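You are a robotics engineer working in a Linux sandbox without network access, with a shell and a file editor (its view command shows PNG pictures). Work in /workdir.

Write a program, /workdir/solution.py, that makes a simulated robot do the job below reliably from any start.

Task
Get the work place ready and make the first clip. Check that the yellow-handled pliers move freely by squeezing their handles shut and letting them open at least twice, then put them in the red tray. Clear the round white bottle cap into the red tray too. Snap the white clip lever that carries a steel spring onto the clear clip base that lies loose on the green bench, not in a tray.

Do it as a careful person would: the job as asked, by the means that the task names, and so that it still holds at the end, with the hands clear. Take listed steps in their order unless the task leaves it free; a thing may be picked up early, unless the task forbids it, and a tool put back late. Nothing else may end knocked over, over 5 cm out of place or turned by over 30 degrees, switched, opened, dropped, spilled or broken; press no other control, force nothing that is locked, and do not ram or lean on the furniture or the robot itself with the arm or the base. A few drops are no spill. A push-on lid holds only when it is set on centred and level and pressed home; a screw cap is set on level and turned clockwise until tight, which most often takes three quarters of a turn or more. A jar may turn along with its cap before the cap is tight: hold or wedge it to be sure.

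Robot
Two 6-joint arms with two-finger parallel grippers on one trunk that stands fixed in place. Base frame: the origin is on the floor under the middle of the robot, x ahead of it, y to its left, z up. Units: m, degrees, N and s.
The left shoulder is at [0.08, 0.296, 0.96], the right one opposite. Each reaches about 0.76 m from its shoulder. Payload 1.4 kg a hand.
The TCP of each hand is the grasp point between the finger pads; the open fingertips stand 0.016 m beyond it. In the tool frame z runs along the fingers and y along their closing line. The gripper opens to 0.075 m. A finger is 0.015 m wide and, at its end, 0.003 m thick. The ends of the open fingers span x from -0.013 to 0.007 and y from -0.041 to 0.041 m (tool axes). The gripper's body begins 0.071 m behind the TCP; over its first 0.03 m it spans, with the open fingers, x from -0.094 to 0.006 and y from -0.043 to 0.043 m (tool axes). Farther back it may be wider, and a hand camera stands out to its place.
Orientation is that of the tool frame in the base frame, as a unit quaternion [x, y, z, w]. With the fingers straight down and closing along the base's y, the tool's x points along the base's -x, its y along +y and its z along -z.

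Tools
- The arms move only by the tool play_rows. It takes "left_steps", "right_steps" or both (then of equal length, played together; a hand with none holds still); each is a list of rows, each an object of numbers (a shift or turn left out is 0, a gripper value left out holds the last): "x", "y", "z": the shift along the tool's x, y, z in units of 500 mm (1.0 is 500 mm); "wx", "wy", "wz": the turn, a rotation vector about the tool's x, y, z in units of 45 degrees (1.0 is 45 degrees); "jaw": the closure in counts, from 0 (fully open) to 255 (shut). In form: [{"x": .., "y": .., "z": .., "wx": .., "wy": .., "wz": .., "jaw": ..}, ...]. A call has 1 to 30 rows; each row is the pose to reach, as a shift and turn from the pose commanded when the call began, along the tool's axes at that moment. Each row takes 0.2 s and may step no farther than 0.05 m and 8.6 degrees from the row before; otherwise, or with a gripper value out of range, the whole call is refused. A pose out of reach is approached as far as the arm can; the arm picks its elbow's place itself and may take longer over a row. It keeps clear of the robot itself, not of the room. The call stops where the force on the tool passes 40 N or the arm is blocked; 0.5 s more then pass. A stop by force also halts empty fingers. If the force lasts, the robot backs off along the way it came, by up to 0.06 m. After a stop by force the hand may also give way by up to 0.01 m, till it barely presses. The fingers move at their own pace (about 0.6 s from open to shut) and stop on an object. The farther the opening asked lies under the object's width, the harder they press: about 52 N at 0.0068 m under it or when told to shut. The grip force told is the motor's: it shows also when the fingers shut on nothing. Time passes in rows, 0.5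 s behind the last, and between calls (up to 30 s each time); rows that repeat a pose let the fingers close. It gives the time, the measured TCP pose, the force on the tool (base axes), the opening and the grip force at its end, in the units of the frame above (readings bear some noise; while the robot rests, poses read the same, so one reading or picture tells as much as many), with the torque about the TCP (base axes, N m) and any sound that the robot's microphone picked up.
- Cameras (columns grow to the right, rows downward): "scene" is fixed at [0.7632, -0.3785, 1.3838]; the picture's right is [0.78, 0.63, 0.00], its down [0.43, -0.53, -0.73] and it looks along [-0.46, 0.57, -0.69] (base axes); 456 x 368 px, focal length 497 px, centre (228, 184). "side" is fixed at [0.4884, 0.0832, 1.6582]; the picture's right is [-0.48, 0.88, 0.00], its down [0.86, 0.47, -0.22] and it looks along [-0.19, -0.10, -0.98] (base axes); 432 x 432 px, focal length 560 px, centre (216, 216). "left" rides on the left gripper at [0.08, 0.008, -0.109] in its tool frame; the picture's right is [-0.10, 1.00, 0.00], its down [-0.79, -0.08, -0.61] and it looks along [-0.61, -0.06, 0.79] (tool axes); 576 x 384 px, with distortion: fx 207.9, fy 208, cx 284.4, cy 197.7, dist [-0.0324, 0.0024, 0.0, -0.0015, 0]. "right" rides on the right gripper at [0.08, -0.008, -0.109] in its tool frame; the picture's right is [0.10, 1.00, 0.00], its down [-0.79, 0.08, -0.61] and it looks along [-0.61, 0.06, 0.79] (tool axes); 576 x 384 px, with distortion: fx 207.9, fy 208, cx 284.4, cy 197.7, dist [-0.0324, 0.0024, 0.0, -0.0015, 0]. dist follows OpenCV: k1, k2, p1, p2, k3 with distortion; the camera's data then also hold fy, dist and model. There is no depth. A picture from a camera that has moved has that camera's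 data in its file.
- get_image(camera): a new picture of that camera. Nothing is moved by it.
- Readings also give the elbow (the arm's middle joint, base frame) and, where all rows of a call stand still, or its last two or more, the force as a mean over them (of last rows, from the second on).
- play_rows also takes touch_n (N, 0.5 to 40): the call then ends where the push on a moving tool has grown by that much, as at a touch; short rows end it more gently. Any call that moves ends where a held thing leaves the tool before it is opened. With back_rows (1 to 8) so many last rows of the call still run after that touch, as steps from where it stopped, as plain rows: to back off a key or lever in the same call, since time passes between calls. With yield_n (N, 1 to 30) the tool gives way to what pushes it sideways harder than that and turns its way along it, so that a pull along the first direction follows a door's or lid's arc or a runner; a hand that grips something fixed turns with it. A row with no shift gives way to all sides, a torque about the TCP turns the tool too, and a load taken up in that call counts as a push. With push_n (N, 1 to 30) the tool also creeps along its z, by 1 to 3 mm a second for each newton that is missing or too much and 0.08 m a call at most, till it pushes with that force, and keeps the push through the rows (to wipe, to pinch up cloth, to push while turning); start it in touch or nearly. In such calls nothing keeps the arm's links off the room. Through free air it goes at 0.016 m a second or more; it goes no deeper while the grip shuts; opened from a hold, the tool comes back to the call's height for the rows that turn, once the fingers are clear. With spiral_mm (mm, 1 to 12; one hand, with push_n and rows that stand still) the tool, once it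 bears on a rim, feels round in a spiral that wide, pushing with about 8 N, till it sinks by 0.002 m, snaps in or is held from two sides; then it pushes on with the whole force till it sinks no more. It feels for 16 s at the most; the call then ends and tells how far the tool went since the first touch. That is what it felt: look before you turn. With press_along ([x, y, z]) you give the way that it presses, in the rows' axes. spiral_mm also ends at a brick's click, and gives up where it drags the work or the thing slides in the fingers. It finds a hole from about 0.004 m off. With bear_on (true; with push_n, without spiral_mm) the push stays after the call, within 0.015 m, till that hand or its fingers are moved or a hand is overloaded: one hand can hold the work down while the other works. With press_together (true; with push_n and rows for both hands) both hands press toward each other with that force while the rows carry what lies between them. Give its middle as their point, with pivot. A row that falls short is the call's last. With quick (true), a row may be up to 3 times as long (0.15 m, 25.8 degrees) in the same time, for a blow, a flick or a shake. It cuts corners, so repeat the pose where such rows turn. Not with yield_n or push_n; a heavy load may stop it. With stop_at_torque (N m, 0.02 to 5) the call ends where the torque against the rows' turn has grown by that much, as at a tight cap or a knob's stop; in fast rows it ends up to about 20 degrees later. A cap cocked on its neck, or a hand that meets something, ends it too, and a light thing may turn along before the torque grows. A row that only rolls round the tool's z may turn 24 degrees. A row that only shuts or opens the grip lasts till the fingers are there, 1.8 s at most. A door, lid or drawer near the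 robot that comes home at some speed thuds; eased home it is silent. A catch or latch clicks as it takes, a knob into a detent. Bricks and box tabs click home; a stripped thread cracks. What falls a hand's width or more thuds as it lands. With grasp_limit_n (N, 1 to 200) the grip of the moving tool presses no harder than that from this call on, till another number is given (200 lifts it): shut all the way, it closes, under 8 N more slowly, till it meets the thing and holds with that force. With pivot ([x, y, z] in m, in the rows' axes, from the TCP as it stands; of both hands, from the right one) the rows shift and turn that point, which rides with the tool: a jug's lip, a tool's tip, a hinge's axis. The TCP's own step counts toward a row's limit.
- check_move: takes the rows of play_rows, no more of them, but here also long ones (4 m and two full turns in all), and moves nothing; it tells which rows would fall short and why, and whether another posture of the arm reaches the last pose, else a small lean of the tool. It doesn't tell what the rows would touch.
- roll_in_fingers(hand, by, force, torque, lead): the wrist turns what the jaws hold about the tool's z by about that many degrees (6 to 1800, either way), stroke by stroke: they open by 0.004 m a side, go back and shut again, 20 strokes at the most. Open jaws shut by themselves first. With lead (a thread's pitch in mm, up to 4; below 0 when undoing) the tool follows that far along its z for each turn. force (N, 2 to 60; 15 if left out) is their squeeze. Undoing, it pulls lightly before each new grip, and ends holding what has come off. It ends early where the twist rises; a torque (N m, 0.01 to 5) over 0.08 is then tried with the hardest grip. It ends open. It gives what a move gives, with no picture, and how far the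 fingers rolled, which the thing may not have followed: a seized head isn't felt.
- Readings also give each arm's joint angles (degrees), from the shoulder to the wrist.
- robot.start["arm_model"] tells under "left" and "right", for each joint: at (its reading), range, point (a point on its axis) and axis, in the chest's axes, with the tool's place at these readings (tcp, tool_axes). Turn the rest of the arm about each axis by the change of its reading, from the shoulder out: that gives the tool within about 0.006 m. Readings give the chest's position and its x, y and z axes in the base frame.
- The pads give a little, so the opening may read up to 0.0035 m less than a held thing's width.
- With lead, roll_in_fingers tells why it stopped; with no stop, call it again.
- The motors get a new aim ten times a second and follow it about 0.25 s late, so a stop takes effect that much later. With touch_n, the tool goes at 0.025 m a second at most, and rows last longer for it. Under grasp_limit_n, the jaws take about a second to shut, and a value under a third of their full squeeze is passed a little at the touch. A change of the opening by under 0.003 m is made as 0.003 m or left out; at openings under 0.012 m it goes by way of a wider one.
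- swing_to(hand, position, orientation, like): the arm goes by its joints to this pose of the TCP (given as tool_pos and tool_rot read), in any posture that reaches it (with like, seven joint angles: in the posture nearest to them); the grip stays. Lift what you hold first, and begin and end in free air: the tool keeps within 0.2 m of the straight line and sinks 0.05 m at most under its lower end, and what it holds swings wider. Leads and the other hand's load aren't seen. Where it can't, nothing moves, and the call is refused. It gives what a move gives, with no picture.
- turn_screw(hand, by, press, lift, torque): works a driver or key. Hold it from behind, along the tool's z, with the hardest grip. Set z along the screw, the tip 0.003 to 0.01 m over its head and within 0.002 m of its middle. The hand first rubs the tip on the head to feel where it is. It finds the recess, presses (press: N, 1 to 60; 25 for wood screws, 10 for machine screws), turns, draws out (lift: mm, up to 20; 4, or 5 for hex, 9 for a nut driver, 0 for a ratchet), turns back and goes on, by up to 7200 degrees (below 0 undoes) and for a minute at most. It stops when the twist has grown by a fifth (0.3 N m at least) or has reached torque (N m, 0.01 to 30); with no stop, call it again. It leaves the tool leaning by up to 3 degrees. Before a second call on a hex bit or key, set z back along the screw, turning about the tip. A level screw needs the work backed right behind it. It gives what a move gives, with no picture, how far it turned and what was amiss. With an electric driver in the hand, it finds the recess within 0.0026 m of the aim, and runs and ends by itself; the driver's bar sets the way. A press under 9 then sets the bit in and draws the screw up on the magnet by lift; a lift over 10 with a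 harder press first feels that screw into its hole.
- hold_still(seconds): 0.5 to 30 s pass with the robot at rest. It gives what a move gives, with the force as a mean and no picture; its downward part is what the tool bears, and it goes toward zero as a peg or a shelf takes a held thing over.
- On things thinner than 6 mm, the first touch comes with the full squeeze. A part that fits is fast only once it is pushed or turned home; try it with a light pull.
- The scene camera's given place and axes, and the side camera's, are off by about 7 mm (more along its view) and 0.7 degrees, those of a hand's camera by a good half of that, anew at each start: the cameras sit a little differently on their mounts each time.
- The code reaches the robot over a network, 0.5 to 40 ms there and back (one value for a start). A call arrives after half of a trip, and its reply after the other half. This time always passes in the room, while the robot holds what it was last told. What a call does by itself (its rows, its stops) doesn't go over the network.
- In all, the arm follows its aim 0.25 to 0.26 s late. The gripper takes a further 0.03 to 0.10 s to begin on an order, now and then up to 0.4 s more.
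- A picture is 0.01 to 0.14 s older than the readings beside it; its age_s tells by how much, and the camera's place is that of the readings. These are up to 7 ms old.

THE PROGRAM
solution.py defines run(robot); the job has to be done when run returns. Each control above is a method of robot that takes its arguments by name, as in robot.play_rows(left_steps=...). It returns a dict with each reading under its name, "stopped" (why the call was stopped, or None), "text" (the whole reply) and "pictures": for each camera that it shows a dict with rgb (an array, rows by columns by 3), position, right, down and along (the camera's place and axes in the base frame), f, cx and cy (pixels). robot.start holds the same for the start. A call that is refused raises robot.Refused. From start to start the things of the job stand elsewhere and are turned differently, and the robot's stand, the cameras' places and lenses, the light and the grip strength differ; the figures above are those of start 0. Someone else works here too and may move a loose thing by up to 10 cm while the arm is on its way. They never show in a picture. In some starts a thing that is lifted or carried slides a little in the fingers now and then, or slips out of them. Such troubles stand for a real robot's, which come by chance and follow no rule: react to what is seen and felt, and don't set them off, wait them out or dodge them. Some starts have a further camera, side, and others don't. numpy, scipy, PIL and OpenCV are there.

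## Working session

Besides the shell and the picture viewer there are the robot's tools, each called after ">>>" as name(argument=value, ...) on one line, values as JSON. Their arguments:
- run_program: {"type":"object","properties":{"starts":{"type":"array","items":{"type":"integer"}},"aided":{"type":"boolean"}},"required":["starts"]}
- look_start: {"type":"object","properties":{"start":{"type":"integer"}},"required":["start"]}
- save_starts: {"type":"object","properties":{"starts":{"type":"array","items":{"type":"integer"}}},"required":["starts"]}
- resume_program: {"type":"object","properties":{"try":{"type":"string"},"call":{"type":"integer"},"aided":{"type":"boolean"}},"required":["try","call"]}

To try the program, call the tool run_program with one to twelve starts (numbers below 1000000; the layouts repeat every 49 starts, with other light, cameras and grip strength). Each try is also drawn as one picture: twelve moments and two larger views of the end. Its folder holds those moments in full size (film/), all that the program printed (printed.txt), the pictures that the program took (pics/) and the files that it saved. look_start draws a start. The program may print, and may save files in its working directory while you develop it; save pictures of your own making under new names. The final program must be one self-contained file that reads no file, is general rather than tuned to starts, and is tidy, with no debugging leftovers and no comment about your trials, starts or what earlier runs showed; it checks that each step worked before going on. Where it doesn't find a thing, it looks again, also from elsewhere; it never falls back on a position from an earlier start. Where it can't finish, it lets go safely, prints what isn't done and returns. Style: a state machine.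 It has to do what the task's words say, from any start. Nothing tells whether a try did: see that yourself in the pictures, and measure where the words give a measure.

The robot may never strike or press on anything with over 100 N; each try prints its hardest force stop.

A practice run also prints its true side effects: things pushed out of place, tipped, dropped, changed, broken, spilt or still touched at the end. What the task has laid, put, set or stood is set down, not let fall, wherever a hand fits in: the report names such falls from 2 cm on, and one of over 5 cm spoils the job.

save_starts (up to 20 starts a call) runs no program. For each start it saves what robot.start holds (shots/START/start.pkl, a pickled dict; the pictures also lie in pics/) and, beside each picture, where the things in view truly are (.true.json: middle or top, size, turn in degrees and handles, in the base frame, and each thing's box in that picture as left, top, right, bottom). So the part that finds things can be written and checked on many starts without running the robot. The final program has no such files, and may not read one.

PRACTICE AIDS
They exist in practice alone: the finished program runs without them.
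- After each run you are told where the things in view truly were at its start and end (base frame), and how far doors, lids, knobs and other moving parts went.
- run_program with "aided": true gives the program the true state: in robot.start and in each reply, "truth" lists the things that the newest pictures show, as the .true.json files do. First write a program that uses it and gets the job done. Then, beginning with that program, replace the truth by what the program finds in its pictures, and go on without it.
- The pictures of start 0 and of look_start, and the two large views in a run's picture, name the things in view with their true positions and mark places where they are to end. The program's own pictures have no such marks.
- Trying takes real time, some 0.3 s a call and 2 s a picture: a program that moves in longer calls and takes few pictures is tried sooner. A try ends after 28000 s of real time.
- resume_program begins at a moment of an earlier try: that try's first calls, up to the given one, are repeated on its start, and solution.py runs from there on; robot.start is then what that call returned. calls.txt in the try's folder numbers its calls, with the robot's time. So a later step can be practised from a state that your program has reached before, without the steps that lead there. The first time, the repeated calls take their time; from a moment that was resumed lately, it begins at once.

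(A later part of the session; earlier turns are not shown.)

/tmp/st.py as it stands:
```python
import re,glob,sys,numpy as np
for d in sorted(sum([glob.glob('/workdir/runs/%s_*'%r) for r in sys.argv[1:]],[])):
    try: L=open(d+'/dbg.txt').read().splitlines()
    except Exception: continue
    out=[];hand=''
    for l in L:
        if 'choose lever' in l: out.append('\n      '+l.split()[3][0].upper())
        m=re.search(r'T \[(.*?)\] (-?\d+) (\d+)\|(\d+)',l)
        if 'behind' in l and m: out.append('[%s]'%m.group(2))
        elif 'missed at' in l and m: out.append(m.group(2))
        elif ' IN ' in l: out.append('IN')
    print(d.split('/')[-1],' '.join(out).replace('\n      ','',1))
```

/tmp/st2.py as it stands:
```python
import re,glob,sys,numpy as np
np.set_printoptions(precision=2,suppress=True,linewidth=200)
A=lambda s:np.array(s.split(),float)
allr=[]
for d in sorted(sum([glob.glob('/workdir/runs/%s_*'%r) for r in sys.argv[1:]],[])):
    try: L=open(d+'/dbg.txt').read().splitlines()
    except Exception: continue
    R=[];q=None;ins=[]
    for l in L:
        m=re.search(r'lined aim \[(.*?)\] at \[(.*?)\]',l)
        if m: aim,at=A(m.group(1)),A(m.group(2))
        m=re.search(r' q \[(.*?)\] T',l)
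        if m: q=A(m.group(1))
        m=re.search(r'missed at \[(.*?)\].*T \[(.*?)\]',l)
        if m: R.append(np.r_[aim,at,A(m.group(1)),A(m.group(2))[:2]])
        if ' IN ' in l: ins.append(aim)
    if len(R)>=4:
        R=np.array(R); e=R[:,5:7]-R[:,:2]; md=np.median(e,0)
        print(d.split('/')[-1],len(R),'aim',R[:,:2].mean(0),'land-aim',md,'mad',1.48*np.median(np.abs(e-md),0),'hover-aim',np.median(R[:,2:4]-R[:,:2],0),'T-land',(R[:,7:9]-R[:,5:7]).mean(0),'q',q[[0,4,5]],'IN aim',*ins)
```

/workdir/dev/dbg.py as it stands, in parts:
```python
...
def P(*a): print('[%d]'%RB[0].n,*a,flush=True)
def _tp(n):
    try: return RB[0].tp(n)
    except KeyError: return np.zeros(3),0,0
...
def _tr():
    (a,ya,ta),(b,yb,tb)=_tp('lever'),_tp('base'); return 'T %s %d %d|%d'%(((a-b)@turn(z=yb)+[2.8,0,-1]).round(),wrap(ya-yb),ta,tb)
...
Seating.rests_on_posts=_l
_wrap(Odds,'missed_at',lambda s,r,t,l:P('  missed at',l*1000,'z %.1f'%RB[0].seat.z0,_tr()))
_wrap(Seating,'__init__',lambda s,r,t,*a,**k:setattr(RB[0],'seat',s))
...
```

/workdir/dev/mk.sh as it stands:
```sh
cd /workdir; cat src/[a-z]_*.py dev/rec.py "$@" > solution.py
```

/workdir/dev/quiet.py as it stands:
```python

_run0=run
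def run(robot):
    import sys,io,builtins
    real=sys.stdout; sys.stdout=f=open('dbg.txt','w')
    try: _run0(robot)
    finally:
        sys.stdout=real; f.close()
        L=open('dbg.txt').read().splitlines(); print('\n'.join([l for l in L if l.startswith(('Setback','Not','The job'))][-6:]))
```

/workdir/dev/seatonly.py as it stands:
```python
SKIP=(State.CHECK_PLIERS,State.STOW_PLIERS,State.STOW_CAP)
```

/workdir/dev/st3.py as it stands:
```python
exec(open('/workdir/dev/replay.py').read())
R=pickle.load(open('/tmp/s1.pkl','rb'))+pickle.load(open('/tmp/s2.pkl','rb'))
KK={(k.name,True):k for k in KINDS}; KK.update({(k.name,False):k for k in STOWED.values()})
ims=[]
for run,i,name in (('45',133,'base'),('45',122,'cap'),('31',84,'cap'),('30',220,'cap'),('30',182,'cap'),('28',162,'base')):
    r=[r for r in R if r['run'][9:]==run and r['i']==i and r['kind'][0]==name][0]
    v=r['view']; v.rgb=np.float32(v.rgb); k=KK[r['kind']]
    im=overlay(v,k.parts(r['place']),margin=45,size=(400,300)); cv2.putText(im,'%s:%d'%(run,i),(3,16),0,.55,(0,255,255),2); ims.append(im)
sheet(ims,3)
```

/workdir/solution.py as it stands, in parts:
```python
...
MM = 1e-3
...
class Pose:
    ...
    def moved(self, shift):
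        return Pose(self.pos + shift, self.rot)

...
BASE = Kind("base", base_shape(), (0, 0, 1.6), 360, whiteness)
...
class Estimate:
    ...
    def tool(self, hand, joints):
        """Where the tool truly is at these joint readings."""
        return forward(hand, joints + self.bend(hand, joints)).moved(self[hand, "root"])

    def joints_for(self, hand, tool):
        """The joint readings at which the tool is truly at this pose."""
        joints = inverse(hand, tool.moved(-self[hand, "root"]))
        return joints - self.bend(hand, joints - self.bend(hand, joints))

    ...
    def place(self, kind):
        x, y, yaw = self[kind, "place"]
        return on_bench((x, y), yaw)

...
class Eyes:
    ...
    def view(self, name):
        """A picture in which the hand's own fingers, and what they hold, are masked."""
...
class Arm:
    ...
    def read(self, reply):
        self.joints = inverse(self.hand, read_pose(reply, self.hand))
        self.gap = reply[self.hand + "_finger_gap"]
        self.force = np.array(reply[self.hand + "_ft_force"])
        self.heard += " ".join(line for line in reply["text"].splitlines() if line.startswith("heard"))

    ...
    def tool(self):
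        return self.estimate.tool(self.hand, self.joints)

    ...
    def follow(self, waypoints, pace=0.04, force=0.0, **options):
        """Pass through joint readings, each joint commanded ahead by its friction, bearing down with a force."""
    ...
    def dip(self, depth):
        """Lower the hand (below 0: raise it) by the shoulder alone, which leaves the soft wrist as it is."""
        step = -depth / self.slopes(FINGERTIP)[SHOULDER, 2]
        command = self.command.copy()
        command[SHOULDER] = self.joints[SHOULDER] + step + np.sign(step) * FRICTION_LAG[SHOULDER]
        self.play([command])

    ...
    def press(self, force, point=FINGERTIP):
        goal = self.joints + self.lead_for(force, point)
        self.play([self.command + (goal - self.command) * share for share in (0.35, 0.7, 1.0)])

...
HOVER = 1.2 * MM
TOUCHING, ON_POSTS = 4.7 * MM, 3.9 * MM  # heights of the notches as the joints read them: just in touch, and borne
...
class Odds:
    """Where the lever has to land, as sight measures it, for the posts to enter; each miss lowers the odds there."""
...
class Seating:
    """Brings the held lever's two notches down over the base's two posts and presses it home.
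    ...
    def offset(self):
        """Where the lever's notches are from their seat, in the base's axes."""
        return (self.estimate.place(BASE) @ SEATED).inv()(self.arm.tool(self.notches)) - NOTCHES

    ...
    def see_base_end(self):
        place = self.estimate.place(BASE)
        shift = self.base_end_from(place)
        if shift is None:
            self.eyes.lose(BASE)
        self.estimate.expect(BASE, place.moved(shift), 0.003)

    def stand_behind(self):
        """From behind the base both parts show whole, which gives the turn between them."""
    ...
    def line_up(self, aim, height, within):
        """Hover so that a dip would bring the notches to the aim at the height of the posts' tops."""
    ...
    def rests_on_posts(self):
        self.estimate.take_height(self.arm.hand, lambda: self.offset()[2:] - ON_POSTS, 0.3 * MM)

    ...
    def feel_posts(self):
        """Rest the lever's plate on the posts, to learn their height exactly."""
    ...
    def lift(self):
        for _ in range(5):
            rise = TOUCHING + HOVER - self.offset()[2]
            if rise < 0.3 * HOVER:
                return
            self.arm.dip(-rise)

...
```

>>> run_program(starts=[109,116,115,134,120,52,59,51], aided=true)

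```text
start 109: the program ran to its end; ended at 952 s after 1385 calls; force stops 0; side effects: none; picture: runs/049_start109/film.png
truly, at the start (base frame, m): pliers handle middle [0.34, -0.046, 0.755], turned to -0.0 degrees (shut 0.0, open 18.0); long-nose pliers middle [0.34, -0.071, 0.755], turned 15.0 degrees; reject tray top [0.453, -0.167, 0.754], turned -141.0 degrees; white bottle cap middle [0.562, -0.114, 0.755], turned 66.0 degrees; clear clip base middle [0.385, 0.02, 0.753], turned -179.0 degrees; red reject tray middle [0.453, -0.167, 0.764], turned -141.0 degrees; sprung white clip lever middle [0.451, 0.055, 0.754], turned -135.0 degrees; press lever middle [0.312, 0.425, 0.911], turned to -0.0 degrees (shut 0.0, open 42.0); clip thumb lever middle [0.637, -0.033, 0.758], turned to -0.0 degrees (shut 0.0, open 8.0); spring press middle [0.316, 0.43, 0.789], turned 135.0 degrees; small blue basket middle [0.583, 0.265, 0.801], turned 151.0 degrees; clip thumb lever middle [0.671, -0.067, 0.758], turned to -0.0 degrees (shut 0.0, open 8.0); clip thumb lever middle [0.701, -0.097, 0.758], turned to -0.0 degrees (shut 0.0, open 8.0); yellow parts tray middle [0.688, -0.047, 0.759], turned 135.0 degrees; clip thumb lever middle [0.673, 0.001, 0.758], turned to -0.0 degrees (shut 0.0, open 8.0)
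truly, at the end (base frame, m): pliers handle middle [0.34, -0.046, 0.755], turned to -0.0 degrees (shut 0.0, open 18.0); long-nose pliers middle [0.34, -0.071, 0.755], turned 15.0 degrees; reject tray top [0.453, -0.167, 0.754], turned -141.0 degrees; white bottle cap middle [0.562, -0.114, 0.755], turned 66.0 degrees; clear clip base middle [0.355, 0.031, 0.753], turned 120.0 degrees; red reject tray middle [0.453, -0.167, 0.764], turned -141.0 degrees; small blue basket middle [0.583, 0.265, 0.801], turned 151.0 degrees
truly, parts that move: pliers handle turns from 0 (shut) to 18 (open) degrees: -0 at the start, -0 to -0 on the way, -0 at the end; press lever turns from 0 (shut) to 42 (open) degrees: -0 at the start, -0 to -0 on the way, -0 at the end; clip thumb lever turns from 0 (shut) to 8 (open) degrees: -0 at the start, -0 to -0 on the way, -0 at the end; clip thumb lever turns from 0 (shut) to 8 (open) degrees: -0 at the start, -0 to -0 on the way, -0 at the end; clip thumb lever turns from 0 (shut) to 8 (open) degrees: -0 at the start, -0 to -0 on the way, -0 at the end; clip thumb lever turns from 0 (shut) to 8 (open) degrees: -0 at the start, -0 to -0 on the way, -0 at the end; clip thumb lever turns from 0 (shut) to 8 (open) degrees: -0 at the start, -0 to -0 on the way, -0 at the end; clip thumb lever turns from 0 (shut) to 8 (open) degrees: -0 at the start, -0 to -0 on the way, -0 at the end
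Setback in snapping the lever onto the base: the posts did not enter the lever's notches
Setback in snapping the lever onto the base: the posts did not enter the lever's notches
Setback in snapping the lever onto the base: the lever did not snap onto the base
The job is done.

start 116: the program ran to its end; ended at 147 s after 124 calls; force stops 0; side effects: none; picture: runs/049_start116/film.png
truly, at the start (base frame, m): pliers handle middle [0.363, 0.037, 0.755], turned to -0.0 degrees (shut 0.0, open 18.0); long-nose pliers middle [0.389, 0.035, 0.755], turned 100.0 degrees; reject tray top [0.505, -0.15, 0.754], turned -109.0 degrees; white bottle cap middle [0.558, 0.001, 0.755], turned -121.0 degrees; clear clip base middle [0.406, 0.192, 0.753], turned -63.0 degrees; sprung white clip lever middle [0.416, 0.161, 0.754], turned -135.0 degrees; small blue basket middle [0.548, 0.371, 0.801], turned 151.0 degrees; press lever middle [0.277, 0.531, 0.911], turned to -0.0 degrees (shut 0.0, open 42.0); red reject tray middle [0.505, -0.15, 0.764], turned -109.0 degrees; clip thumb lever middle [0.601, 0.073, 0.758], turned to -0.0 degrees (shut 0.0, open 8.0); spring press middle [0.281, 0.536, 0.789], turned 135.0 degrees; clip thumb lever middle [0.638, 0.107, 0.758], turned to -0.0 degrees (shut 0.0, open 8.0); clip thumb lever middle [0.635, 0.039, 0.758], turned to -0.0 degrees (shut 0.0, open 8.0); yellow parts tray middle [0.653, 0.059, 0.759], turned 135.0 degrees; clip thumb lever middle [0.67, 0.075, 0.758], turned to -0.0 degrees (shut 0.0, open 8.0); clip thumb lever middle [0.666, 0.009, 0.758], turned to -0.0 degrees (shut 0.0, open 8.0)
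truly, at the end (base frame, m): pliers handle middle [0.363, 0.037, 0.755], turned to -0.0 degrees (shut 0.0, open 18.0); long-nose pliers middle [0.389, 0.035, 0.755], turned 100.0 degrees; reject tray top [0.505, -0.15, 0.754], turned -109.0 degrees; white bottle cap middle [0.558, 0.001, 0.755], turned -121.0 degrees; clear clip base middle [0.29, 0.033, 0.753], turned 60.0 degrees; press lever middle [0.277, 0.531, 0.911], turned to -0.0 degrees (shut 0.0, open 42.0); small blue basket middle [0.548, 0.371, 0.801], turned 151.0 degrees; spring press middle [0.281, 0.536, 0.789], turned 135.0 degrees
truly, parts that move: pliers handle turns from 0 (shut) to 18 (open) degrees: -0 at the start, -0 to -0 on the way, -0 at the end; press lever turns from 0 (shut) to 42 (open) degrees: -0 at the start, -0 to -0 on the way, -0 at the end; clip thumb lever turns from 0 (shut) to 8 (open) degrees: -0 at the start, -0 to -0 on the way, -0 at the end; clip thumb lever turns from 0 (shut) to 8 (open) degrees: -0 at the start, -0 to -0 on the way, -0 at the end; clip thumb lever turns from 0 (shut) to 8 (open) degrees: -0 at the start, -0 to -0 on the way, -0 at the end; clip thumb lever turns from 0 (shut) to 8 (open) degrees: -0 at the start, -0 to -0 on the way, -0 at the end; clip thumb lever turns from 0 (shut) to 8 (open) degrees: -0 at the start, -0 to -0 on the way, -0 at the end; clip thumb lever turns from 0 (shut) to 8 (open) degrees: -0 at the start, -0 to -0 on the way, -0 at the end
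The job is done.

start 115: the program ran to its end; ended at 278 s after 340 calls; force stops 0; side effects: none; picture: runs/049_start115/film.png
truly, at the start (base frame, m): pliers handle middle [0.324, -0.052, 0.755], turned to -0.0 degrees (shut 0.0, open 18.0); long-nose pliers middle [0.333, -0.028, 0.755], turned 173.0 degrees; reject tray top [0.439, -0.124, 0.754], turned -75.0 degrees; white bottle cap middle [0.585, -0.105, 0.755], turned -146.0 degrees; clear clip base middle [0.386, 0.065, 0.753], turned 39.0 degrees; red reject tray middle [0.439, -0.124, 0.764], turned -75.0 degrees; sprung white clip lever middle [0.416, 0.09, 0.754], turned -135.0 degrees; clip thumb lever middle [0.601, 0.003, 0.758], turned to -0.0 degrees (shut 0.0, open 8.0); small blue basket middle [0.548, 0.301, 0.801], turned 151.0 degrees; press lever middle [0.277, 0.461, 0.911], turned to -0.0 degrees (shut 0.0, open 42.0); clip thumb lever middle [0.635, -0.031, 0.758], turned to -0.0 degrees (shut 0.0, open 8.0); finished spring clip middle [0.634, -0.034, 0.757], turned -127.0 degrees; clip thumb lever middle [0.638, 0.036, 0.758], turned to -0.0 degrees (shut 0.0, open 8.0); finished spring clip middle [0.636, 0.034, 0.757], turned -132.0 degrees; clip thumb lever middle [0.666, -0.062, 0.758], turned to -0.0 degrees (shut 0.0, open 8.0); yellow parts tray middle [0.653, -0.012, 0.759], turned 135.0 degrees
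truly, at the end (base frame, m): pliers handle middle [0.324, -0.052, 0.755], turned to -0.0 degrees (shut 0.0, open 18.0); long-nose pliers middle [0.333, -0.028, 0.755], turned 173.0 degrees; reject tray top [0.439, -0.124, 0.754], turned -75.0 degrees; white bottle cap middle [0.585, -0.105, 0.755], turned -146.0 degrees; clear clip base middle [0.384, 0.052, 0.753], turned 119.0 degrees; press lever middle [0.277, 0.461, 0.911], turned to -0.0 degrees (shut 0.0, open 42.0); small blue basket middle [0.548, 0.301, 0.801], turned 151.0 degrees; spring press middle [0.281, 0.465, 0.789], turned 135.0 degrees; red reject tray middle [0.439, -0.124, 0.764], turned -75.0 degrees
truly, parts that move: pliers handle turns from 0 (shut) to 18 (open) degrees: -0 at the start, -0 to -0 on the way, -0 at the end; clip thumb lever turns from 0 (shut) to 8 (open) degrees: -0 at the start, -0 to -0 on the way, -0 at the end; press lever turns from 0 (shut) to 42 (open) degrees: -0 at the start, -0 to -0 on the way, -0 at the end; clip thumb lever turns from 0 (shut) to 8 (open) degrees: -0 at the start, -0 to -0 on the way, -0 at the end; clip thumb lever turns from 0 (shut) to 8 (open) degrees: -0 at the start, -0 to -0 on the way, -0 at the end; clip thumb lever turns from 0 (shut) to 8 (open) degrees: -0 at the start, -0 to -0 on the way, -0 at the end; clip thumb lever turns from 0 (shut) to 8 (open) degrees: -0 at the start, -0 to -0 on the way, -0 at the end
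The job is done.

start 134: the program ran to its end; ended at 202 s after 221 calls; force stops 0; side effects: none; picture: runs/049_start134/film.png
truly, at the start (base frame, m): pliers handle middle [0.315, 0.049, 0.755], turned to -0.0 degrees (shut 0.0, open 18.0); long-nose pliers middle [0.339, 0.058, 0.755], turned 124.0 degrees; reject tray top [0.414, -0.112, 0.754], turned -35.0 degrees; white bottle cap middle [0.523, 0.037, 0.755], turned -77.0 degrees; clear clip base middle [0.447, 0.071, 0.753], turned -65.0 degrees; red reject tray middle [0.414, -0.112, 0.764], turned -35.0 degrees; sprung white clip lever middle [0.416, 0.161, 0.754], turned -135.0 degrees; small blue basket middle [0.548, 0.371, 0.801], turned 151.0 degrees; press lever middle [0.277, 0.531, 0.911], turned to -0.0 degrees (shut 0.0, open 42.0); spring press middle [0.281, 0.536, 0.789], turned 135.0 degrees; clip thumb lever middle [0.601, 0.073, 0.758], turned to -0.0 degrees (shut 0.0, open 8.0); clip thumb lever middle [0.638, 0.107, 0.758], turned to -0.0 degrees (shut 0.0, open 8.0); clip thumb lever middle [0.635, 0.039, 0.758], turned to -0.0 degrees (shut 0.0, open 8.0); clip thumb lever middle [0.666, 0.009, 0.758], turned to -0.0 degrees (shut 0.0, open 8.0); yellow parts tray middle [0.653, 0.059, 0.759], turned 135.0 degrees; clip thumb lever middle [0.67, 0.075, 0.758], turned to -0.0 degrees (shut 0.0, open 8.0)
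truly, at the end (base frame, m): pliers handle middle [0.315, 0.049, 0.755], turned to -0.0 degrees (shut 0.0, open 18.0); long-nose pliers middle [0.339, 0.058, 0.755], turned 124.0 degrees; reject tray top [0.414, -0.112, 0.754], turned -35.0 degrees; white bottle cap middle [0.523, 0.037, 0.755], turned -77.0 degrees; clear clip base middle [0.417, 0.078, 0.753], turned 58.0 degrees; press lever middle [0.277, 0.531, 0.911], turned to -0.0 degrees (shut 0.0, open 42.0); small blue basket middle [0.548, 0.371, 0.801], turned 151.0 degrees; red reject tray middle [0.414, -0.112, 0.764], turned -35.0 degrees; spring press middle [0.281, 0.536, 0.789], turned 135.0 degrees; sprung white clip lever middle [0.415, 0.076, 0.754], turned 58.0 degrees
truly, parts that move: pliers handle turns from 0 (shut) to 18 (open) degrees: -0 at the start, -0 to -0 on the way, -0 at the end; press lever turns from 0 (shut) to 42 (open) degrees: -0 at the start, -0 to -0 on the way, -0 at the end; clip thumb lever turns from 0 (shut) to 8 (open) degrees: -0 at the start, -0 to -0 on the way, -0 at the end; clip thumb lever turns from 0 (shut) to 8 (open) degrees: -0 at the start, -0 to -0 on the way, -0 at the end; clip thumb lever turns from 0 (shut) to 8 (open) degrees: -0 at the start, -0 to -0 on the way, -0 at the end; clip thumb lever turns from 0 (shut) to 8 (open) degrees: -0 at the start, -0 to -0 on the way, -0 at the end; clip thumb lever turns from 0 (shut) to 8 (open) degrees: -0 at the start, -0 to -0 on the way, -0 at the end; clip thumb lever turns from 0 (shut) to 8 (open) degrees: -0 at the start, -0 to -0 on the way, -0 at the end
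The job is done.

start 120: the program ran to its end; ended at 567 s after 794 calls; force stops 0; side effects: none; picture: runs/049_start120/film.png
truly, at the start (base frame, m): pliers handle middle [0.467, -0.023, 0.755], turned to -0.0 degrees (shut 0.0, open 18.0); long-nose pliers middle [0.463, -0.049, 0.755], turned 4.0 degrees; reject tray top [0.615, -0.139, 0.754], turned -35.0 degrees; white bottle cap middle [0.554, 0.051, 0.755], turned -88.0 degrees; clear clip base middle [0.455, 0.087, 0.753], turned 145.0 degrees; sprung white clip lever middle [0.486, 0.161, 0.754], turned -135.0 degrees; red reject tray middle [0.615, -0.139, 0.764], turned -35.0 degrees; press lever middle [0.347, 0.531, 0.911], turned to -0.0 degrees (shut 0.0, open 42.0); clip thumb lever middle [0.672, 0.073, 0.758], turned to -0.0 degrees (shut 0.0, open 8.0); small blue basket middle [0.619, 0.371, 0.801], turned 151.0 degrees; spring press middle [0.352, 0.536, 0.789], turned 135.0 degrees
truly, at the end (base frame, m): pliers handle middle [0.467, -0.023, 0.755], turned to -0.0 degrees (shut 0.0, open 18.0); long-nose pliers middle [0.463, -0.049, 0.755], turned 4.0 degrees; reject tray top [0.615, -0.139, 0.754], turned -35.0 degrees; white bottle cap middle [0.554, 0.051, 0.755], turned -88.0 degrees; clear clip base middle [0.451, 0.086, 0.753], turned 145.0 degrees; press lever middle [0.347, 0.531, 0.911], turned to -0.0 degrees (shut 0.0, open 42.0); spring press middle [0.352, 0.536, 0.789], turned 135.0 degrees; small blue basket middle [0.619, 0.371, 0.801], turned 151.0 degrees
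truly, parts that move: pliers handle turns from 0 (shut) to 18 (open) degrees: -0 at the start, -0 to -0 on the way, -0 at the end; press lever turns from 0 (shut) to 42 (open) degrees: -0 at the start, -0 to -0 on the way, -0 at the end; clip thumb lever turns from 0 (shut) to 8 (open) degrees: -0 at the start, -0 to -0 on the way, -0 at the end; clip thumb lever turns from 0 (shut) to 8 (open) degrees: -0 at the start, -0 to -0 on the way, -0 at the end; clip thumb lever turns from 0 (shut) to 8 (open) degrees: -0 at the start, -0 to -0 on the way, -0 at the end; clip thumb lever turns from 0 (shut) to 8 (open) degrees: -0 at the start, -0 to -0 on the way, -0 at the end; clip thumb lever turns from 0 (shut) to 8 (open) degrees: -0 at the start, -0 to -0 on the way, -0 at the end; clip thumb lever turns from 0 (shut) to 8 (open) degrees: -0 at the start, -0 to -0 on the way, -0 at the end
Setback in snapping the lever onto the base: the posts did not enter the lever's notches
The job is done.

start 52: the program ran to its end; ended at 271 s after 372 calls; force stops 0; side effects: none; picture: runs/049_start52/film.png
truly, at the start (base frame, m): pliers handle middle [0.347, 0.143, 0.755], turned to -0.0 degrees (shut 0.0, open 18.0); long-nose pliers middle [0.325, 0.157, 0.755], turned -109.0 degrees; reject tray top [0.491, -0.026, 0.754], turned -140.0 degrees; white bottle cap middle [0.576, -0.099, 0.755], turned -50.0 degrees; clear clip base middle [0.419, 0.057, 0.753], turned 157.0 degrees; sprung white clip lever middle [0.416, 0.161, 0.754], turned -135.0 degrees; red reject tray middle [0.491, -0.026, 0.764], turned -140.0 degrees; press lever middle [0.277, 0.531, 0.911], turned to -0.0 degrees (shut 0.0, open 42.0); small blue basket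 middle [0.548, 0.371, 0.801], turned 151.0 degrees; clip thumb lever middle [0.601, 0.073, 0.758], turned to -0.0 degrees (shut 0.0, open 8.0); clip thumb lever middle [0.635, 0.039, 0.758], turned to -0.0 degrees (shut 0.0, open 8.0); clip thumb lever middle [0.638, 0.107, 0.758], turned to -0.0 degrees (shut 0.0, open 8.0); clip thumb lever middle [0.666, 0.009, 0.758], turned to -0.0 degrees (shut 0.0, open 8.0); spring press middle [0.281, 0.536, 0.789], turned 135.0 degrees; yellow parts tray middle [0.653, 0.059, 0.759], turned 135.0 degrees
truly, at the end (base frame, m): pliers handle middle [0.347, 0.143, 0.755], turned to -0.0 degrees (shut 0.0, open 18.0); long-nose pliers middle [0.325, 0.157, 0.755], turned -109.0 degrees; reject tray top [0.491, -0.026, 0.754], turned -140.0 degrees; white bottle cap middle [0.576, -0.099, 0.755], turned -50.0 degrees; clear clip base middle [0.419, 0.06, 0.753], turned 157.0 degrees; press lever middle [0.277, 0.531, 0.911], turned to -0.0 degrees (shut 0.0, open 42.0); small blue basket middle [0.548, 0.371, 0.801], turned 151.0 degrees; spring press middle [0.281, 0.536, 0.789], turned 135.0 degrees
truly, parts that move: pliers handle turns from 0 (shut) to 18 (open) degrees: -0 at the start, -0 to -0 on the way, -0 at the end; press lever turns from 0 (shut) to 42 (open) degrees: -0 at the start, -0 to -0 on the way, -0 at the end; clip thumb lever turns from 0 (shut) to 8 (open) degrees: -0 at the start, -0 to -0 on the way, -0 at the end; clip thumb lever turns from 0 (shut) to 8 (open) degrees: -0 at the start, -0 to -0 on the way, -0 at the end; clip thumb lever turns from 0 (shut) to 8 (open) degrees: -0 at the start, -0 to -0 on the way, -0 at the end; clip thumb lever turns from 0 (shut) to 8 (open) degrees: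 -0 at the start, -0 to -0 on the way, -0 at the end; clip thumb lever turns from 0 (shut) to 8 (open) degrees: -0 at the start, -0 to -0 on the way, -0 at the end; clip thumb lever turns from 0 (shut) to 8 (open) degrees: -0 at the start, -0 to -0 on the way, -0 at the end
The job is done.

start 59: the program ran to its end; ended at 203 s after 206 calls; force stops 0; side effects: none; picture: runs/049_start59/film.png
truly, at the start (base frame, m): pliers handle middle [0.347, 0.058, 0.755], turned to -0.0 degrees (shut 0.0, open 18.0); long-nose pliers middle [0.364, 0.077, 0.755], turned 152.0 degrees; reject tray top [0.481, -0.088, 0.754], turned -48.0 degrees; white bottle cap middle [0.616, -0.063, 0.755], turned -118.0 degrees; clear clip base middle [0.492, 0.011, 0.753], turned -35.0 degrees; sprung white clip lever middle [0.451, 0.126, 0.754], turned -135.0 degrees; red reject tray middle [0.481, -0.088, 0.764], turned -48.0 degrees; press lever middle [0.312, 0.496, 0.911], turned to -0.0 degrees (shut 0.0, open 42.0); small blue basket middle [0.583, 0.336, 0.801], turned 151.0 degrees; clip thumb lever middle [0.637, 0.038, 0.758], turned to -0.0 degrees (shut 0.0, open 8.0); finished spring clip middle [0.634, 0.037, 0.757], turned -159.0 degrees; clip thumb lever middle [0.671, 0.004, 0.758], turned to -0.0 degrees (shut 0.0, open 8.0); spring press middle [0.316, 0.5, 0.789], turned 135.0 degrees; finished spring clip middle [0.669, 0.002, 0.757], turned -127.0 degrees; clip thumb lever middle [0.673, 0.072, 0.758], turned to -0.0 degrees (shut 0.0, open 8.0); finished spring clip middle [0.671, 0.07, 0.757], turned -132.0 degrees
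truly, at the end (base frame, m): pliers handle middle [0.347, 0.058, 0.755], turned to -0.0 degrees (shut 0.0, open 18.0); long-nose pliers middle [0.364, 0.077, 0.755], turned 152.0 degrees; reject tray top [0.481, -0.088, 0.754], turned -48.0 degrees; white bottle cap middle [0.616, -0.063, 0.755], turned -118.0 degrees; clear clip base middle [0.337, 0.003, 0.753], turned -146.0 degrees; press lever middle [0.312, 0.496, 0.911], turned to -0.0 degrees (shut 0.0, open 42.0); small blue basket middle [0.583, 0.336, 0.801], turned 151.0 degrees; spring press middle [0.316, 0.5, 0.789], turned 135.0 degrees
truly, parts that move: pliers handle turns from 0 (shut) to 18 (open) degrees: -0 at the start, -0 to -0 on the way, -0 at the end; press lever turns from 0 (shut) to 42 (open) degrees: -0 at the start, -0 to -0 on the way, -0 at the end; clip thumb lever turns from 0 (shut) to 8 (open) degrees: -0 at the start, -0 to -0 on the way, -0 at the end; clip thumb lever turns from 0 (shut) to 8 (open) degrees: -0 at the start, -0 to -0 on the way, -0 at the end; clip thumb lever turns from 0 (shut) to 8 (open) degrees: -0 at the start, -0 to -0 on the way, -0 at the end; clip thumb lever turns from 0 (shut) to 8 (open) degrees: -0 at the start, -0 to -0 on the way, -0 at the end; clip thumb lever turns from 0 (shut) to 8 (open) degrees: -0 at the start, -0 to -0 on the way, -0 at the end
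The job is done.

start 51: the program ran to its end; ended at 204 s after 153 calls; force stops 0; side effects: none; picture: runs/049_start51/film.png
truly, at the start (base frame, m): pliers handle middle [0.407, 0.048, 0.755], turned to -0.0 degrees (shut 0.0, open 18.0); long-nose pliers middle [0.401, 0.023, 0.755], turned 0.0 degrees; reject tray top [0.457, -0.128, 0.754], turned 126.0 degrees; white bottle cap middle [0.607, -0.081, 0.755], turned -144.0 degrees; clear clip base middle [0.474, -0.031, 0.753], turned 133.0 degrees; sprung white clip lever middle [0.451, 0.126, 0.754], turned -135.0 degrees; red reject tray middle [0.457, -0.128, 0.764], turned 126.0 degrees; press lever middle [0.312, 0.496, 0.911], turned to -0.0 degrees (shut 0.0, open 42.0); small blue basket middle [0.583, 0.336, 0.801], turned 151.0 degrees; clip thumb lever middle [0.637, 0.038, 0.758], turned to -0.0 degrees (shut 0.0, open 8.0); finished spring clip middle [0.634, 0.037, 0.757], turned -159.0 degrees; spring press middle [0.316, 0.5, 0.789], turned 135.0 degrees; clip thumb lever middle [0.673, 0.072, 0.758], turned to -0.0 degrees (shut 0.0, open 8.0); clip thumb lever middle [0.671, 0.004, 0.758], turned to -0.0 degrees (shut 0.0, open 8.0)
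truly, at the end (base frame, m): pliers handle middle [0.407, 0.048, 0.755], turned to -0.0 degrees (shut 0.0, open 18.0); long-nose pliers middle [0.401, 0.023, 0.755], turned 0.0 degrees; reject tray top [0.457, -0.128, 0.754], turned 126.0 degrees; white bottle cap middle [0.607, -0.081, 0.755], turned -144.0 degrees; clear clip base middle [0.345, -0.025, 0.753], turned 59.0 degrees; press lever middle [0.312, 0.496, 0.911], turned to -0.0 degrees (shut 0.0, open 42.0); small blue basket middle [0.583, 0.336, 0.801], turned 151.0 degrees; spring press middle [0.316, 0.5, 0.789], turned 135.0 degrees; red reject tray middle [0.457, -0.128, 0.764], turned 126.0 degrees
truly, parts that move: pliers handle turns from 0 (shut) to 18 (open) degrees: -0 at the start, -0 to -0 on the way, -0 at the end; press lever turns from 0 (shut) to 42 (open) degrees: -0 at the start, -0 to -0 on the way, -0 at the end; clip thumb lever turns from 0 (shut) to 8 (open) degrees: -0 at the start, -0 to -0 on the way, -0 at the end; clip thumb lever turns from 0 (shut) to 8 (open) degrees: -0 at the start, -0 to -0 on the way, -0 at the end; clip thumb lever turns from 0 (shut) to 8 (open) degrees: -0 at the start, -0 to -0 on the way, -0 at the end; clip thumb lever turns from 0 (shut) to 8 (open) degrees: -0 at the start, -0 to -0 on the way, -0 at the end; clip thumb lever turns from 0 (shut) to 8 (open) degrees: -0 at the start, -0 to -0 on the way, -0 at the end; clip thumb lever turns from 0 (shut) to 8 (open) degrees: -0 at the start, -0 to -0 on the way, -0 at the end
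Setback in snapping the lever onto the base: the base is not where it was
The job is done.
```

```bash
cd /workdir && python3 /tmp/st.py 049 && python3 /tmp/st2.py 049 && grep -c "pop" runs/04[789]*/dbg.txt | grep -v ":0"; python3 /tmp/st3.py 049 | head -4
```

```text
049_start109 L [0] -1 [-1] -1 [-1] 4 [0] 2 [0] 0 [0] 5 [-1] 1 [-1] 0 [0] -2 [-1] -5 [0] -1 [-1] -1 [-1] -2 [0] 0 [0] 0 [-2] -8 [0] -2 [0] 4 [0] 
      L [0] 0 [-1] 0 [0] 0 [0] 0 [1] 0 [0] 0 [0] 0 [0] 0 [0] -1 [0] 1 [0] 0 [0] 0 [0] 2 [1] 0 [0] 0 [1] 0 [0] 0 [0] 0 [0] 
      L [1] 1 [0] 0 [1] 1 [1] 1 [1] 1 [1] 1 [1] IN 
      L [1] -2 [0] 1 [0] 3 [0] IN
049_start115 L [-2] -4 [-1] -3 [-1] -1 [1] 1 [3] 2 [-2] -2 [2] 4 [-1] 0 [2] IN
049_start116 L [0] IN
049_start120 L [5] 5 [3] 3 [1] 0 [5] 0 [3] 7 [8] 5 [0] 0 [4] -3 [-1] -1 [3] 7 [1] 2 [-1] -2 [0] 1 [1] 2 [-1] 0 [0] 0 [2] 4 [-1] -3 [-1] 
      L [0] 1 [0] 1 [1] 1 [1] 1 [0] 0 [0] 0 [0] IN
049_start134 L [-1] -1 [-1] -1 [-1] -1 [0] -1 [-1] IN
049_start51 L 
      L [0] IN
049_start52 L [0] -1 [-1] -1 [-2] -1 [0] 0 [0] 0 [-5] -4 [1] 0 [-1] -1 [0] 1 [0] 0 [-7] -8 [1] 0 [0] IN
049_start59 L [-1] 0 [0] 0 [0] IN
049_start109 45 aim [-0.35  0.03] land-aim [-0.28  0.33] mad [0.62 0.65] hover-aim [-0.07  0.34] T-land [-0.01  0.15] q [-45.  -1. -17.] IN aim [-0.3 -0.1] [-0.4  0. ]
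049_start115 8 aim [-0.35  0.01] land-aim [-0.51  0.08] mad [0.7  0.19] hover-aim [-0.42 -0.25] T-land [0.75 0.05] q [-41.  -2. -24.] IN aim [-0.1  0.1]
049_start120 24 aim [-0.44  0.04] land-aim [-0.11 -0.05] mad [0.92 0.53] hover-aim [ 0.11 -0.18] T-land [ 0.84 -0.21] q [-28.  -9. -50.] IN aim [-0.1  0.1]
049_start134 4 aim [-0.35 -0.08] land-aim [-0.1   0.29] mad [0.3  0.16] hover-aim [ 0.46 -0.57] T-land [-0.03 -0.11] q [-35. -10. -87.] IN aim [-0.2 -0.2]
049_start52 12 aim [-0.12 -0.02] land-aim [-0.8  0.3] mad [0.41 0.44] hover-aim [-0.1   0.27] T-land [-0.02  0.79] q [-32.   2.  36.] IN aim [0.1 0. ]
runs/049_start109/dbg.txt:1
81 slope range [-0.5  -0.49] [-0.02  0.5 ] hover z 5.641481481481481 0.42860990094482027
pred-aim [ 0.6  -0.03] [0.88 0.35]
0 coef [-0.56 -0.5   1.07] resid mad 0.6036236764235089 pcts [-1.09 -0.72 -0.02  0.71  0.96] per start [-0.04  0.16  0.01 -0.55]
1 coef [ 0.1  -0.52  0.38] resid mad 0.4796246028363045 pcts [-0.94 -0.41  0.01  0.55  1.22] per start [ 0.02  0.1  -0.14  0.03]
```

```bash
cd /workdir && grep "missed at\|IN \|Setb\|felt\|took lever" runs/049_start109/dbg.txt | cut -c1-90 | sed 's/missed at//'; cat dev/l5.py
```

```text
[45] took lever gap 14.3 held [ 7.72  0.   13.44]
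[65]   felt at z 3.9
[83]    [-2.92  1.21] z 4.3 T [-3.  2.  4.] -1 2|2
[94]    [-0.29 -0.61] z 3.5 T [-1.  0.  4.] -1 2|2
[115]    [-1.79  1.52] z 4.2 T [-2.  1.  4.] 4 3|3
[140]    [-1.16  0.46] z 3.8 T [-1. -0.  4.] 2 1|1
[161]    [-0.62 -0.18] z 4.2 T [-1. -0.  4.] 0 1|1
[184]    [-0.09 -0.48] z 3.7 T [-1. -1.  4.] 5 2|2
[213]    [0.66 0.29] z 3.6 T [-0.  0.  4.] 1 1|2
[242]    [-0.58  0.44] z 3.9 T [-1.  0.  3.] 0 2|1
[278]    [-1.3   0.96] z 3.8 T [-2.  1.  4.] -2 2|2
[311]    [-0.06 -0.41] z 3.9 T [-0.  1.  4.] -5 3|1
[332]    [-0.52  0.03] z 3.8 T [-0.  0.  4.] -1 2|2
[346]    [-0.52  0.17] z 3.8 T [-1.  0.  4.] -1 2|2
[371]    [-0.51 -0.43] z 3.8 T [-1.  0.  4.] -2 2|1
[389]    [-1.37  3.51] z 3.6 T [-1.  4.  3.] 0 3|3
[423]    [-0.36  0.67] z 5.1 T [-0.  1.  4.] 0 1|6
[452]    [ 0.05 -0.01] z 3.4 T [0. 3. 4.] -8 3|2
[479]    [-1.21 -0.05] z 3.1 T [-1.  1.  4.] -2 1|1
[497]    [-0.22  1.03] z 3.7 T [-0. -0.  3.] 4 3|0
Setback in snapping the lever onto the base: the posts did not enter the lever's notches
[534] took lever gap 14.3 held [ 7.92  0.   14.07]
[553]   felt at z 4.3
[565]    [0.56 0.24] z 4.4 T [-0.  1.  3.] 0 2|0
[582]    [-1.78  2.36] z 3.9 T [-2.  2.  4.] 0 2|2
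[602]    [ 0.09 -0.6 ] z 4.1 T [-0. -0.  4.] 0 2|0
[619]    [-0.28  0.25] z 4.1 T [-0.  1.  3.] 0 2|0
[646]    [-0.4  -0.87] z 4.0 T [ 1. -0.  3.] 0 1|0
[673]    [-1.16  1.29] z 3.6 T [-2.  2.  4.] 0 2|2
[698]    [-0.88 -0.25] z 3.7 T [-0. -0.  4.] 0 1|1
[725]    [-1.45  0.17] z 3.9 T [-1.  0.  4.] 0 2|2
[747]    [-0.11 -0.33] z 4.3 T [-0. -0.  3.] -1 2|2
[768]    [-0.63  0.61] z 4.0 T [-1.  1.  3.] 1 2|0
[789]    [-0.91  0.78] z 4.0 T [-1.  1.  3.] 0 2|0
[814]    [-0.81 -0.31] z 3.1 T [-1.  0.  3.] 0 4|1
[838]    [0.77 0.43] z 3.8 T [ 1. -1.  4.] 2 5|2
[863]    [0.33 0.07] z 3.7 T [-0.  1.  4.] 0 4|0
[888]    [-0.66  0.49] z 4.4 T [-0.  1.  4.] 0 4|1
[899]    [ 0.  -0.4] z 4.4 T [-0. -0.  4.] 0 5|2
[935]    [-1.5   1.97] z 3.3 T [-2.  1.  4.] 0 4|1
[951]    [-0.53  0.52] z 4.2 T [-0. -0.  4.] 0 4|0
Setback in snapping the lever onto the base: the posts did not enter the lever's notches
[983] took lever gap 15.9 held [ 7.53  0.   13.83]
[1003]   felt at z 3.6
[1021]    [-0.96  1.18] z 4.2 T [-2.  1.  4.] 1 3|3
[1052]    [-1.14  0.57] z 3.7 T [-1. -0.  4.] 0 3|3
[1088]    [-0.7   0.66] z 4.2 T [-1. -0.  4.] 1 3|3
[1119]    [-0.87  0.7 ] z 3.8 T [-1. -0.  4.] 1 2|2
[1142]    [-0.35  0.64] z 4.0 T [-0.  1.  4.] 1 3|3
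[1171]    [-1.08  1.33] z 3.9 T [-1.  1.  4.] 1 3|3
[1193]   IN [ 1.38 -0.81  1.37]
Setback in snapping the lever onto the base: the lever did not snap onto the base
[1266] took lever gap 14.3 held [ 8.37  0.   13.21]
[1284]   felt at z 3.4
[1293]    [-1.42 -0.09] z 4.2 T [-0.  1.  4.] -2 2|2
[1322]    [ 0.36 -0.01] z 3.7 T [1. 0. 4.] 1 2|1
[1347]    [-1.13  0.57] z 3.9 T [-1. -0.  4.] 3 2|1
[1365]   IN [1.14 0.63 0.92]
exec(open('/workdir/dev/replay.py').read())
import re
for d in sorted(glob.glob('/workdir/runs/0[34]*/log.pkl')):
    run=d.split('/')[-2]
    if run<'036': continue
    try: L=read_log(run)
    except Exception as e: print(run,e); continue
    H=[(i,x[7:]) for i,l in enumerate(L) for x in l[2].get('text','').splitlines() if x.startswith('heard')]
    try: D=open(d.replace('log.pkl','dbg.txt')).read()
    except: D=''
    H=[h for h in H if h[1]!='snap']
    s=re.findall(r'\[(\d+)\] set down lever',D)
    if H or s: print(run,H[:8],'lever set down',s)
    del L
```

```bash
cd /workdir && ls -t dev | head -70 | tr '\n' ' '; grep -l "spiral" dev/*.py old/*.py old/*/*.py runs/*/solution.py 2>/dev/null | head -20; ls runs | cut -c1-3 | uniq -c | tr '\n' ' '; for f in dev/e[0-7].py; do echo "== $f"; head -c 700 $f; done
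```

```text
dbg.py seatonly.py e8.py p5.py e7.py a.png l7.py l6.py p4.py p3.py p2.py held39.pkl held41.pkl p1.py l3.py l5.py l4.py l2.py l1.py t.py e6.py p_a.txt p_b.txt p_b0.txt p_a0.txt room_037_start14.pkl room_037_start8.pkl plan2.py gr1.py rec.py det4.py why.py st6.py st5.py st4.py st3.py st2.py st1.py b.png t2.py t1.py t3.py p1.txt p2.txt room_036_start0.pkl room_037_start4.pkl seatlib.py seat mkseat.py load.py r2.py replay.py r1.py set1.pkl mkset.py quiet.py sub.py show.py plan1.py s11.py s10.py s9.py o.py s8.py clip0.py tp.pkl reach.py s7.py s6.py sysid.npy       1 004       1 005       1 006       1 007       1 008       1 009       1 010       1 011       1 012       1 013       1 014       1 015       1 016       1 017       1 018       1 019       1 020       1 021       1 022       1 023       1 024       1 025       1 026       1 027       1 028       1 029       1 030       1 031       1 032       1 033       1 034       1 035       3 036       6 037      12 038      12 039      12 040      12 041       1 042       1 043       1 044       1 045       2 047      12 048       8 049 == dev/e1.py
def run(robot):
    b=Bot(robot)
    try:
        print(type(robot.start['truth']), str(robot.start['truth'])[:600])
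        lev=np.array([0.486,0.161,0.754]); base=np.array([0.523,0.104,0.753])
        r=b.go('left',lev+[0,0,0.10],down(0))
        print(r['text']); print(r.keys())
        r=b.pic('left'); print(r['text']); print(r.keys())
        b.go('left',lev+[0,0,0.04],down(45)); b.pic('left')
        b.go('left',lev+[0,0,0.04],down(-45)); b.pic('left')
        b.go('left',base+[0,0,0.04],down(0)); b.pic('left')
        b.go('left',base+[0,0,0.04],down(-90)); b.pic('left')
        b.rel('left',jaw=255,n=4); b.pic('left'); b.pic('scene')
        b.rel('left',jaw=170,n=4); b.pic('left')
 == dev/e2.py
def run(robot):
    b=Bot(robot); h='left'
    rng=np.random.default_rng(0)
    try:
        p=np.array([0.42,0.08,0.86]); R=down(-20)
        r=b.go(h,p,R); print(b.err(h,p,R))
        for ax in range(3):
            print('axis',ax)
            for d in [1,1,1,1,1,1,-1,-1,-1,-1,-1,-1,-1,-1,.4,.4,.4,.4,.4,.4,.4]:
                p=p+np.eye(3)[ax]*d*1e-3
                r=b.play(h,[(p,R)]); e=b.err(h,p,R); print(d,b.pose(h)[0]*1000,e[0],e[1],r[h+'_ft_force'])
        k=0
        while k<36:
            p=rng.uniform([.33,-.05,.84],[.55,.13,.92]); R=rv([*rng.uniform(-15,15,2),0])@down(rng.uniform(-130,80),8)
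            if not okq(ik(h,p,R)): continue
            k+=1
            r=b.go(h,p,R== dev/e3.py
def run(robot):
    b=Bot(robot); h='left'
    try:
        b.go('right',*fk('right',[-10,10,90,80,0,0]))
        lev=np.array([0.416,0.161,0.754]); base=np.array([0.419,0.057,0.753])
        cam=np.array([.08,.008,-.109])
        for X,yaws in ((base,(-23,-68,22,67)),(lev,(-130,-90,-45,0,45))):
          for yaw in yaws:
            for tilt,back,hh in ((0,0.03,.142),(30,.06,.095)):
                R=down(yaw,tilt); c=X+rv([0,0,yaw])@[-back,0,hh]
                if yaw==45 and X is lev: c=X+rv([0,0,yaw])@[-.09,0,hh]
                p=c-R@cam
                if not (okq(ik(h,p,R)) and okq(ik(h,p+[0,0,.04],R))): print('skip',yaw,tilt); continue
                b.go(h,p+[0,0,.04],R); b.go(h,p,== dev/e4.py
def run(robot):
    b=Bot(robot)
    try:
        b.go('right',*fk('right',[20,10,90,60,0,0]))
        p=np.array([.38,.03,.87])
        b.go('left',p,down(-45),jaw=194,hold=3)
        for back,dz in ((.09,.03),(.06,.03),(.045,.02)):
            q=p-back*np.array([.707,.707,0])+[0,0,dz]
            b.go('right',q,down(45,50),hold=1); b.pic('right')
        b.pic('left')
        for j in (0,64,128,255):
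            r=b.go('left',p,down(-45),jaw=j,hold=3); print(j,r['left_finger_gap']); b.pic('left')
        b.go('right',p-.13*np.array([.707,.707,0])+[0,0,.03],down(45,50),hold=1)
        b.go('left',p,down(-135),jaw=0,hold=3); b.pic('right')
        b.go('left',p,down(-135),jaw=194,hold=3); b.== dev/e5.py
def run(robot):
    b=Bot(robot); h='left'
    def qm(): return ik(h,*b.pose(h))
    try:
        b.go('right',*fk('right',[-10,10,90,80,0,0]))
        for p,R in ((np.array([.44,.08,.80]),down(10,8)),):
            q=ik(h,p,R); b.go(h,p+[0,0,.03],R)
            dz=ik(h,p+[0,0,.02],R)-q; print('q',q,'dz',dz)
            rng=np.random.default_rng(1)
            print('consistent approach')
            for i in range(8):
                d=rng.uniform(-1,1,6)*.1*(i>2)
                off=np.array([1,*(np.sign(dz[1:4])*np.maximum(abs(dz[1:4]),2.)),1.5,1.5])
                P=[fk(h,q+d+off*a) for a in (1,1,.6,.3,.1,0)]
                b.play(h,P); print(qm()-q-d,*b.err(h,*P[-1]))
                == dev/e6.py

import random
def G(along,facings,lean,skew,opening,widths): return grasps(along,facings,[lean],[0],opening,12,widths,askew=skew,flat=True)
VAR={'s30l38':G(-4,(0,180),38,(30,-30),28,(10,20)),'s30l38r':G(-7,(0,180),38,(30,-30),28,(10,20)),
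     'end38':G(0,(90,-90),38,(0,),46,(28,35)),'s15l38':G(-4,(0,180),38,(15,-15),28,(10,20)),
     'end20':G(0,(90,-90),20,(0,),46,(28,35)),'s30l15':G(-4,(0,180),15,(30,-30),28,(10,20))}
CARRYING[BASE]=grasps(-4,(0,180),LEANS,(0,),28,12,(10,20),flat=True)
def run(robot):
    import sys
    real=sys.stdout; sys.stdout=f=open('dbg.txt','w'); RB[0]=rb=Rec(robot); res=[]
    try:
        job=Job(rb); job.survey(); E=job.estimate; pl=job.planner
        rnd=rand== dev/e7.py
def run(robot):
    rb=Rec(robot); E=Estimate(); arm=Arm('left',rb,E)
    def show(t):
        T=rb.truth; f=lambda n:(n[:6],round(T[n]['centre'][2]*1000-750),(np.array(T[n]['foot_top_z'])*1000-750).round(),T[n]['tilt']) if n in T else ''
        print(t,((arm.tool(FINGERTIP)-t0(FINGERTIP))@turn(z=t0.yaw+180)*1000).round(1),'Fz',arm.force[2],f('steel clip spring'),f('sprung white clip lever'),arm.heard)
    t0=arm.tool; z0=t0(FINGERTIP)[2]; print(t0.yaw)
    arm.glide(t0.raised(0.018),spacing=0.005); arm.grip(0,rows=4,grasp_limit_n=30); show('up')
    for dx,dy in ((4.5,1.5),(6,1.5),(7.5,1.5)):
        aim=t0.raised(0.010)(FINGERTIP)+turn(z=t0.yaw+180)@[dx*MM,dy*MM,0]
        arm.settle(aim,
```

```bash
cd /workdir && cat > dev/e9.py <<'EOF'

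def _rub(s,pts,force,onecall):
    arm=s.arm; start,axes=arm.tool,s.estimate.place(BASE).rot
    J=[s.estimate.joints_for(arm.hand,start.moved(axes@np.r_[p,0]*MM)) for p in pts]
    if onecall: arm.follow(J,force=force); return
    for j in J:
        arm.follow([j],force=force); P('      rub',s.offset()*1000,arm.force)
        if s.offset()[2]<ON_POSTS-1.3*MM: return
def _spiral(r0,r1,n,turns): a=np.linspace(0,2*np.pi*turns,n); r=np.linspace(r0,r1,n); return list(np.c_[r*np.cos(a),r*np.sin(a)])+[(0,0)]
def _bp(): p,y,t=_tp('base'); return np.r_[p[:2],y]
def _run(s):
    s.feel_posts(); arm=s.arm
    for n in range(20):
        s.line_up(Odds.LIKELIEST,HOVER,0.6*MM)
        for _ in range(2): arm.dip(0.004)
        if s.offset()[2]>ON_POSTS+0.6*MM: arm.dip(0.007)
        if s.offset()[2]<ON_POSTS-1.3*MM: P('RES direct IN')
        else:
            s.rests_on_posts(); s.see_base_end(); o=s.offset()*1000; b=_bp(); t=_tr(); v='ABC'[n%3] if n<16 else 'S'
            if v=='A': _rub(s,[(1.5,0),(-1.5,0),(0,1.5),(0,-1.5),(0,0)],2,False)
            if v=='B': _rub(s,_spiral(.6,2,24,3),2.5,True)
            if v=='C': _rub(s,_spiral(.6,2,24,3),5.5,True)
            if v=='S':
                r=arm.robot.play_rows(**{arm.hand+'_steps':[{}]*3},push_n=8,spiral_mm=3,press_along=[float(x) for x in -arm.tool.rot[2]]); arm.read(r); P(r['text'][:500].replace('\n',' | ')); arm.press(0); arm.command=arm.joints
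            arm.dip(0.004); s.eyes.view(arm.hand)
            P('RES',v,'from',o[:2],t,'-> z %.1f'%(s.offset()[2]*1000),_tr(),'base moved',_bp()-b,arm.heard)
        s.lift(); s.stand_behind()
    raise SystemExit
Seating.run=_run
_run1=run
def run(robot):
    try: _run1(robot)
    except SystemExit: pass
EOF
sh dev/mk.sh dev/dbg.py dev/quiet.py dev/seatonly.py dev/e9.py && python3 -c "import ast;ast.parse(open('solution.py').read())"
```

```text
(no output)
```

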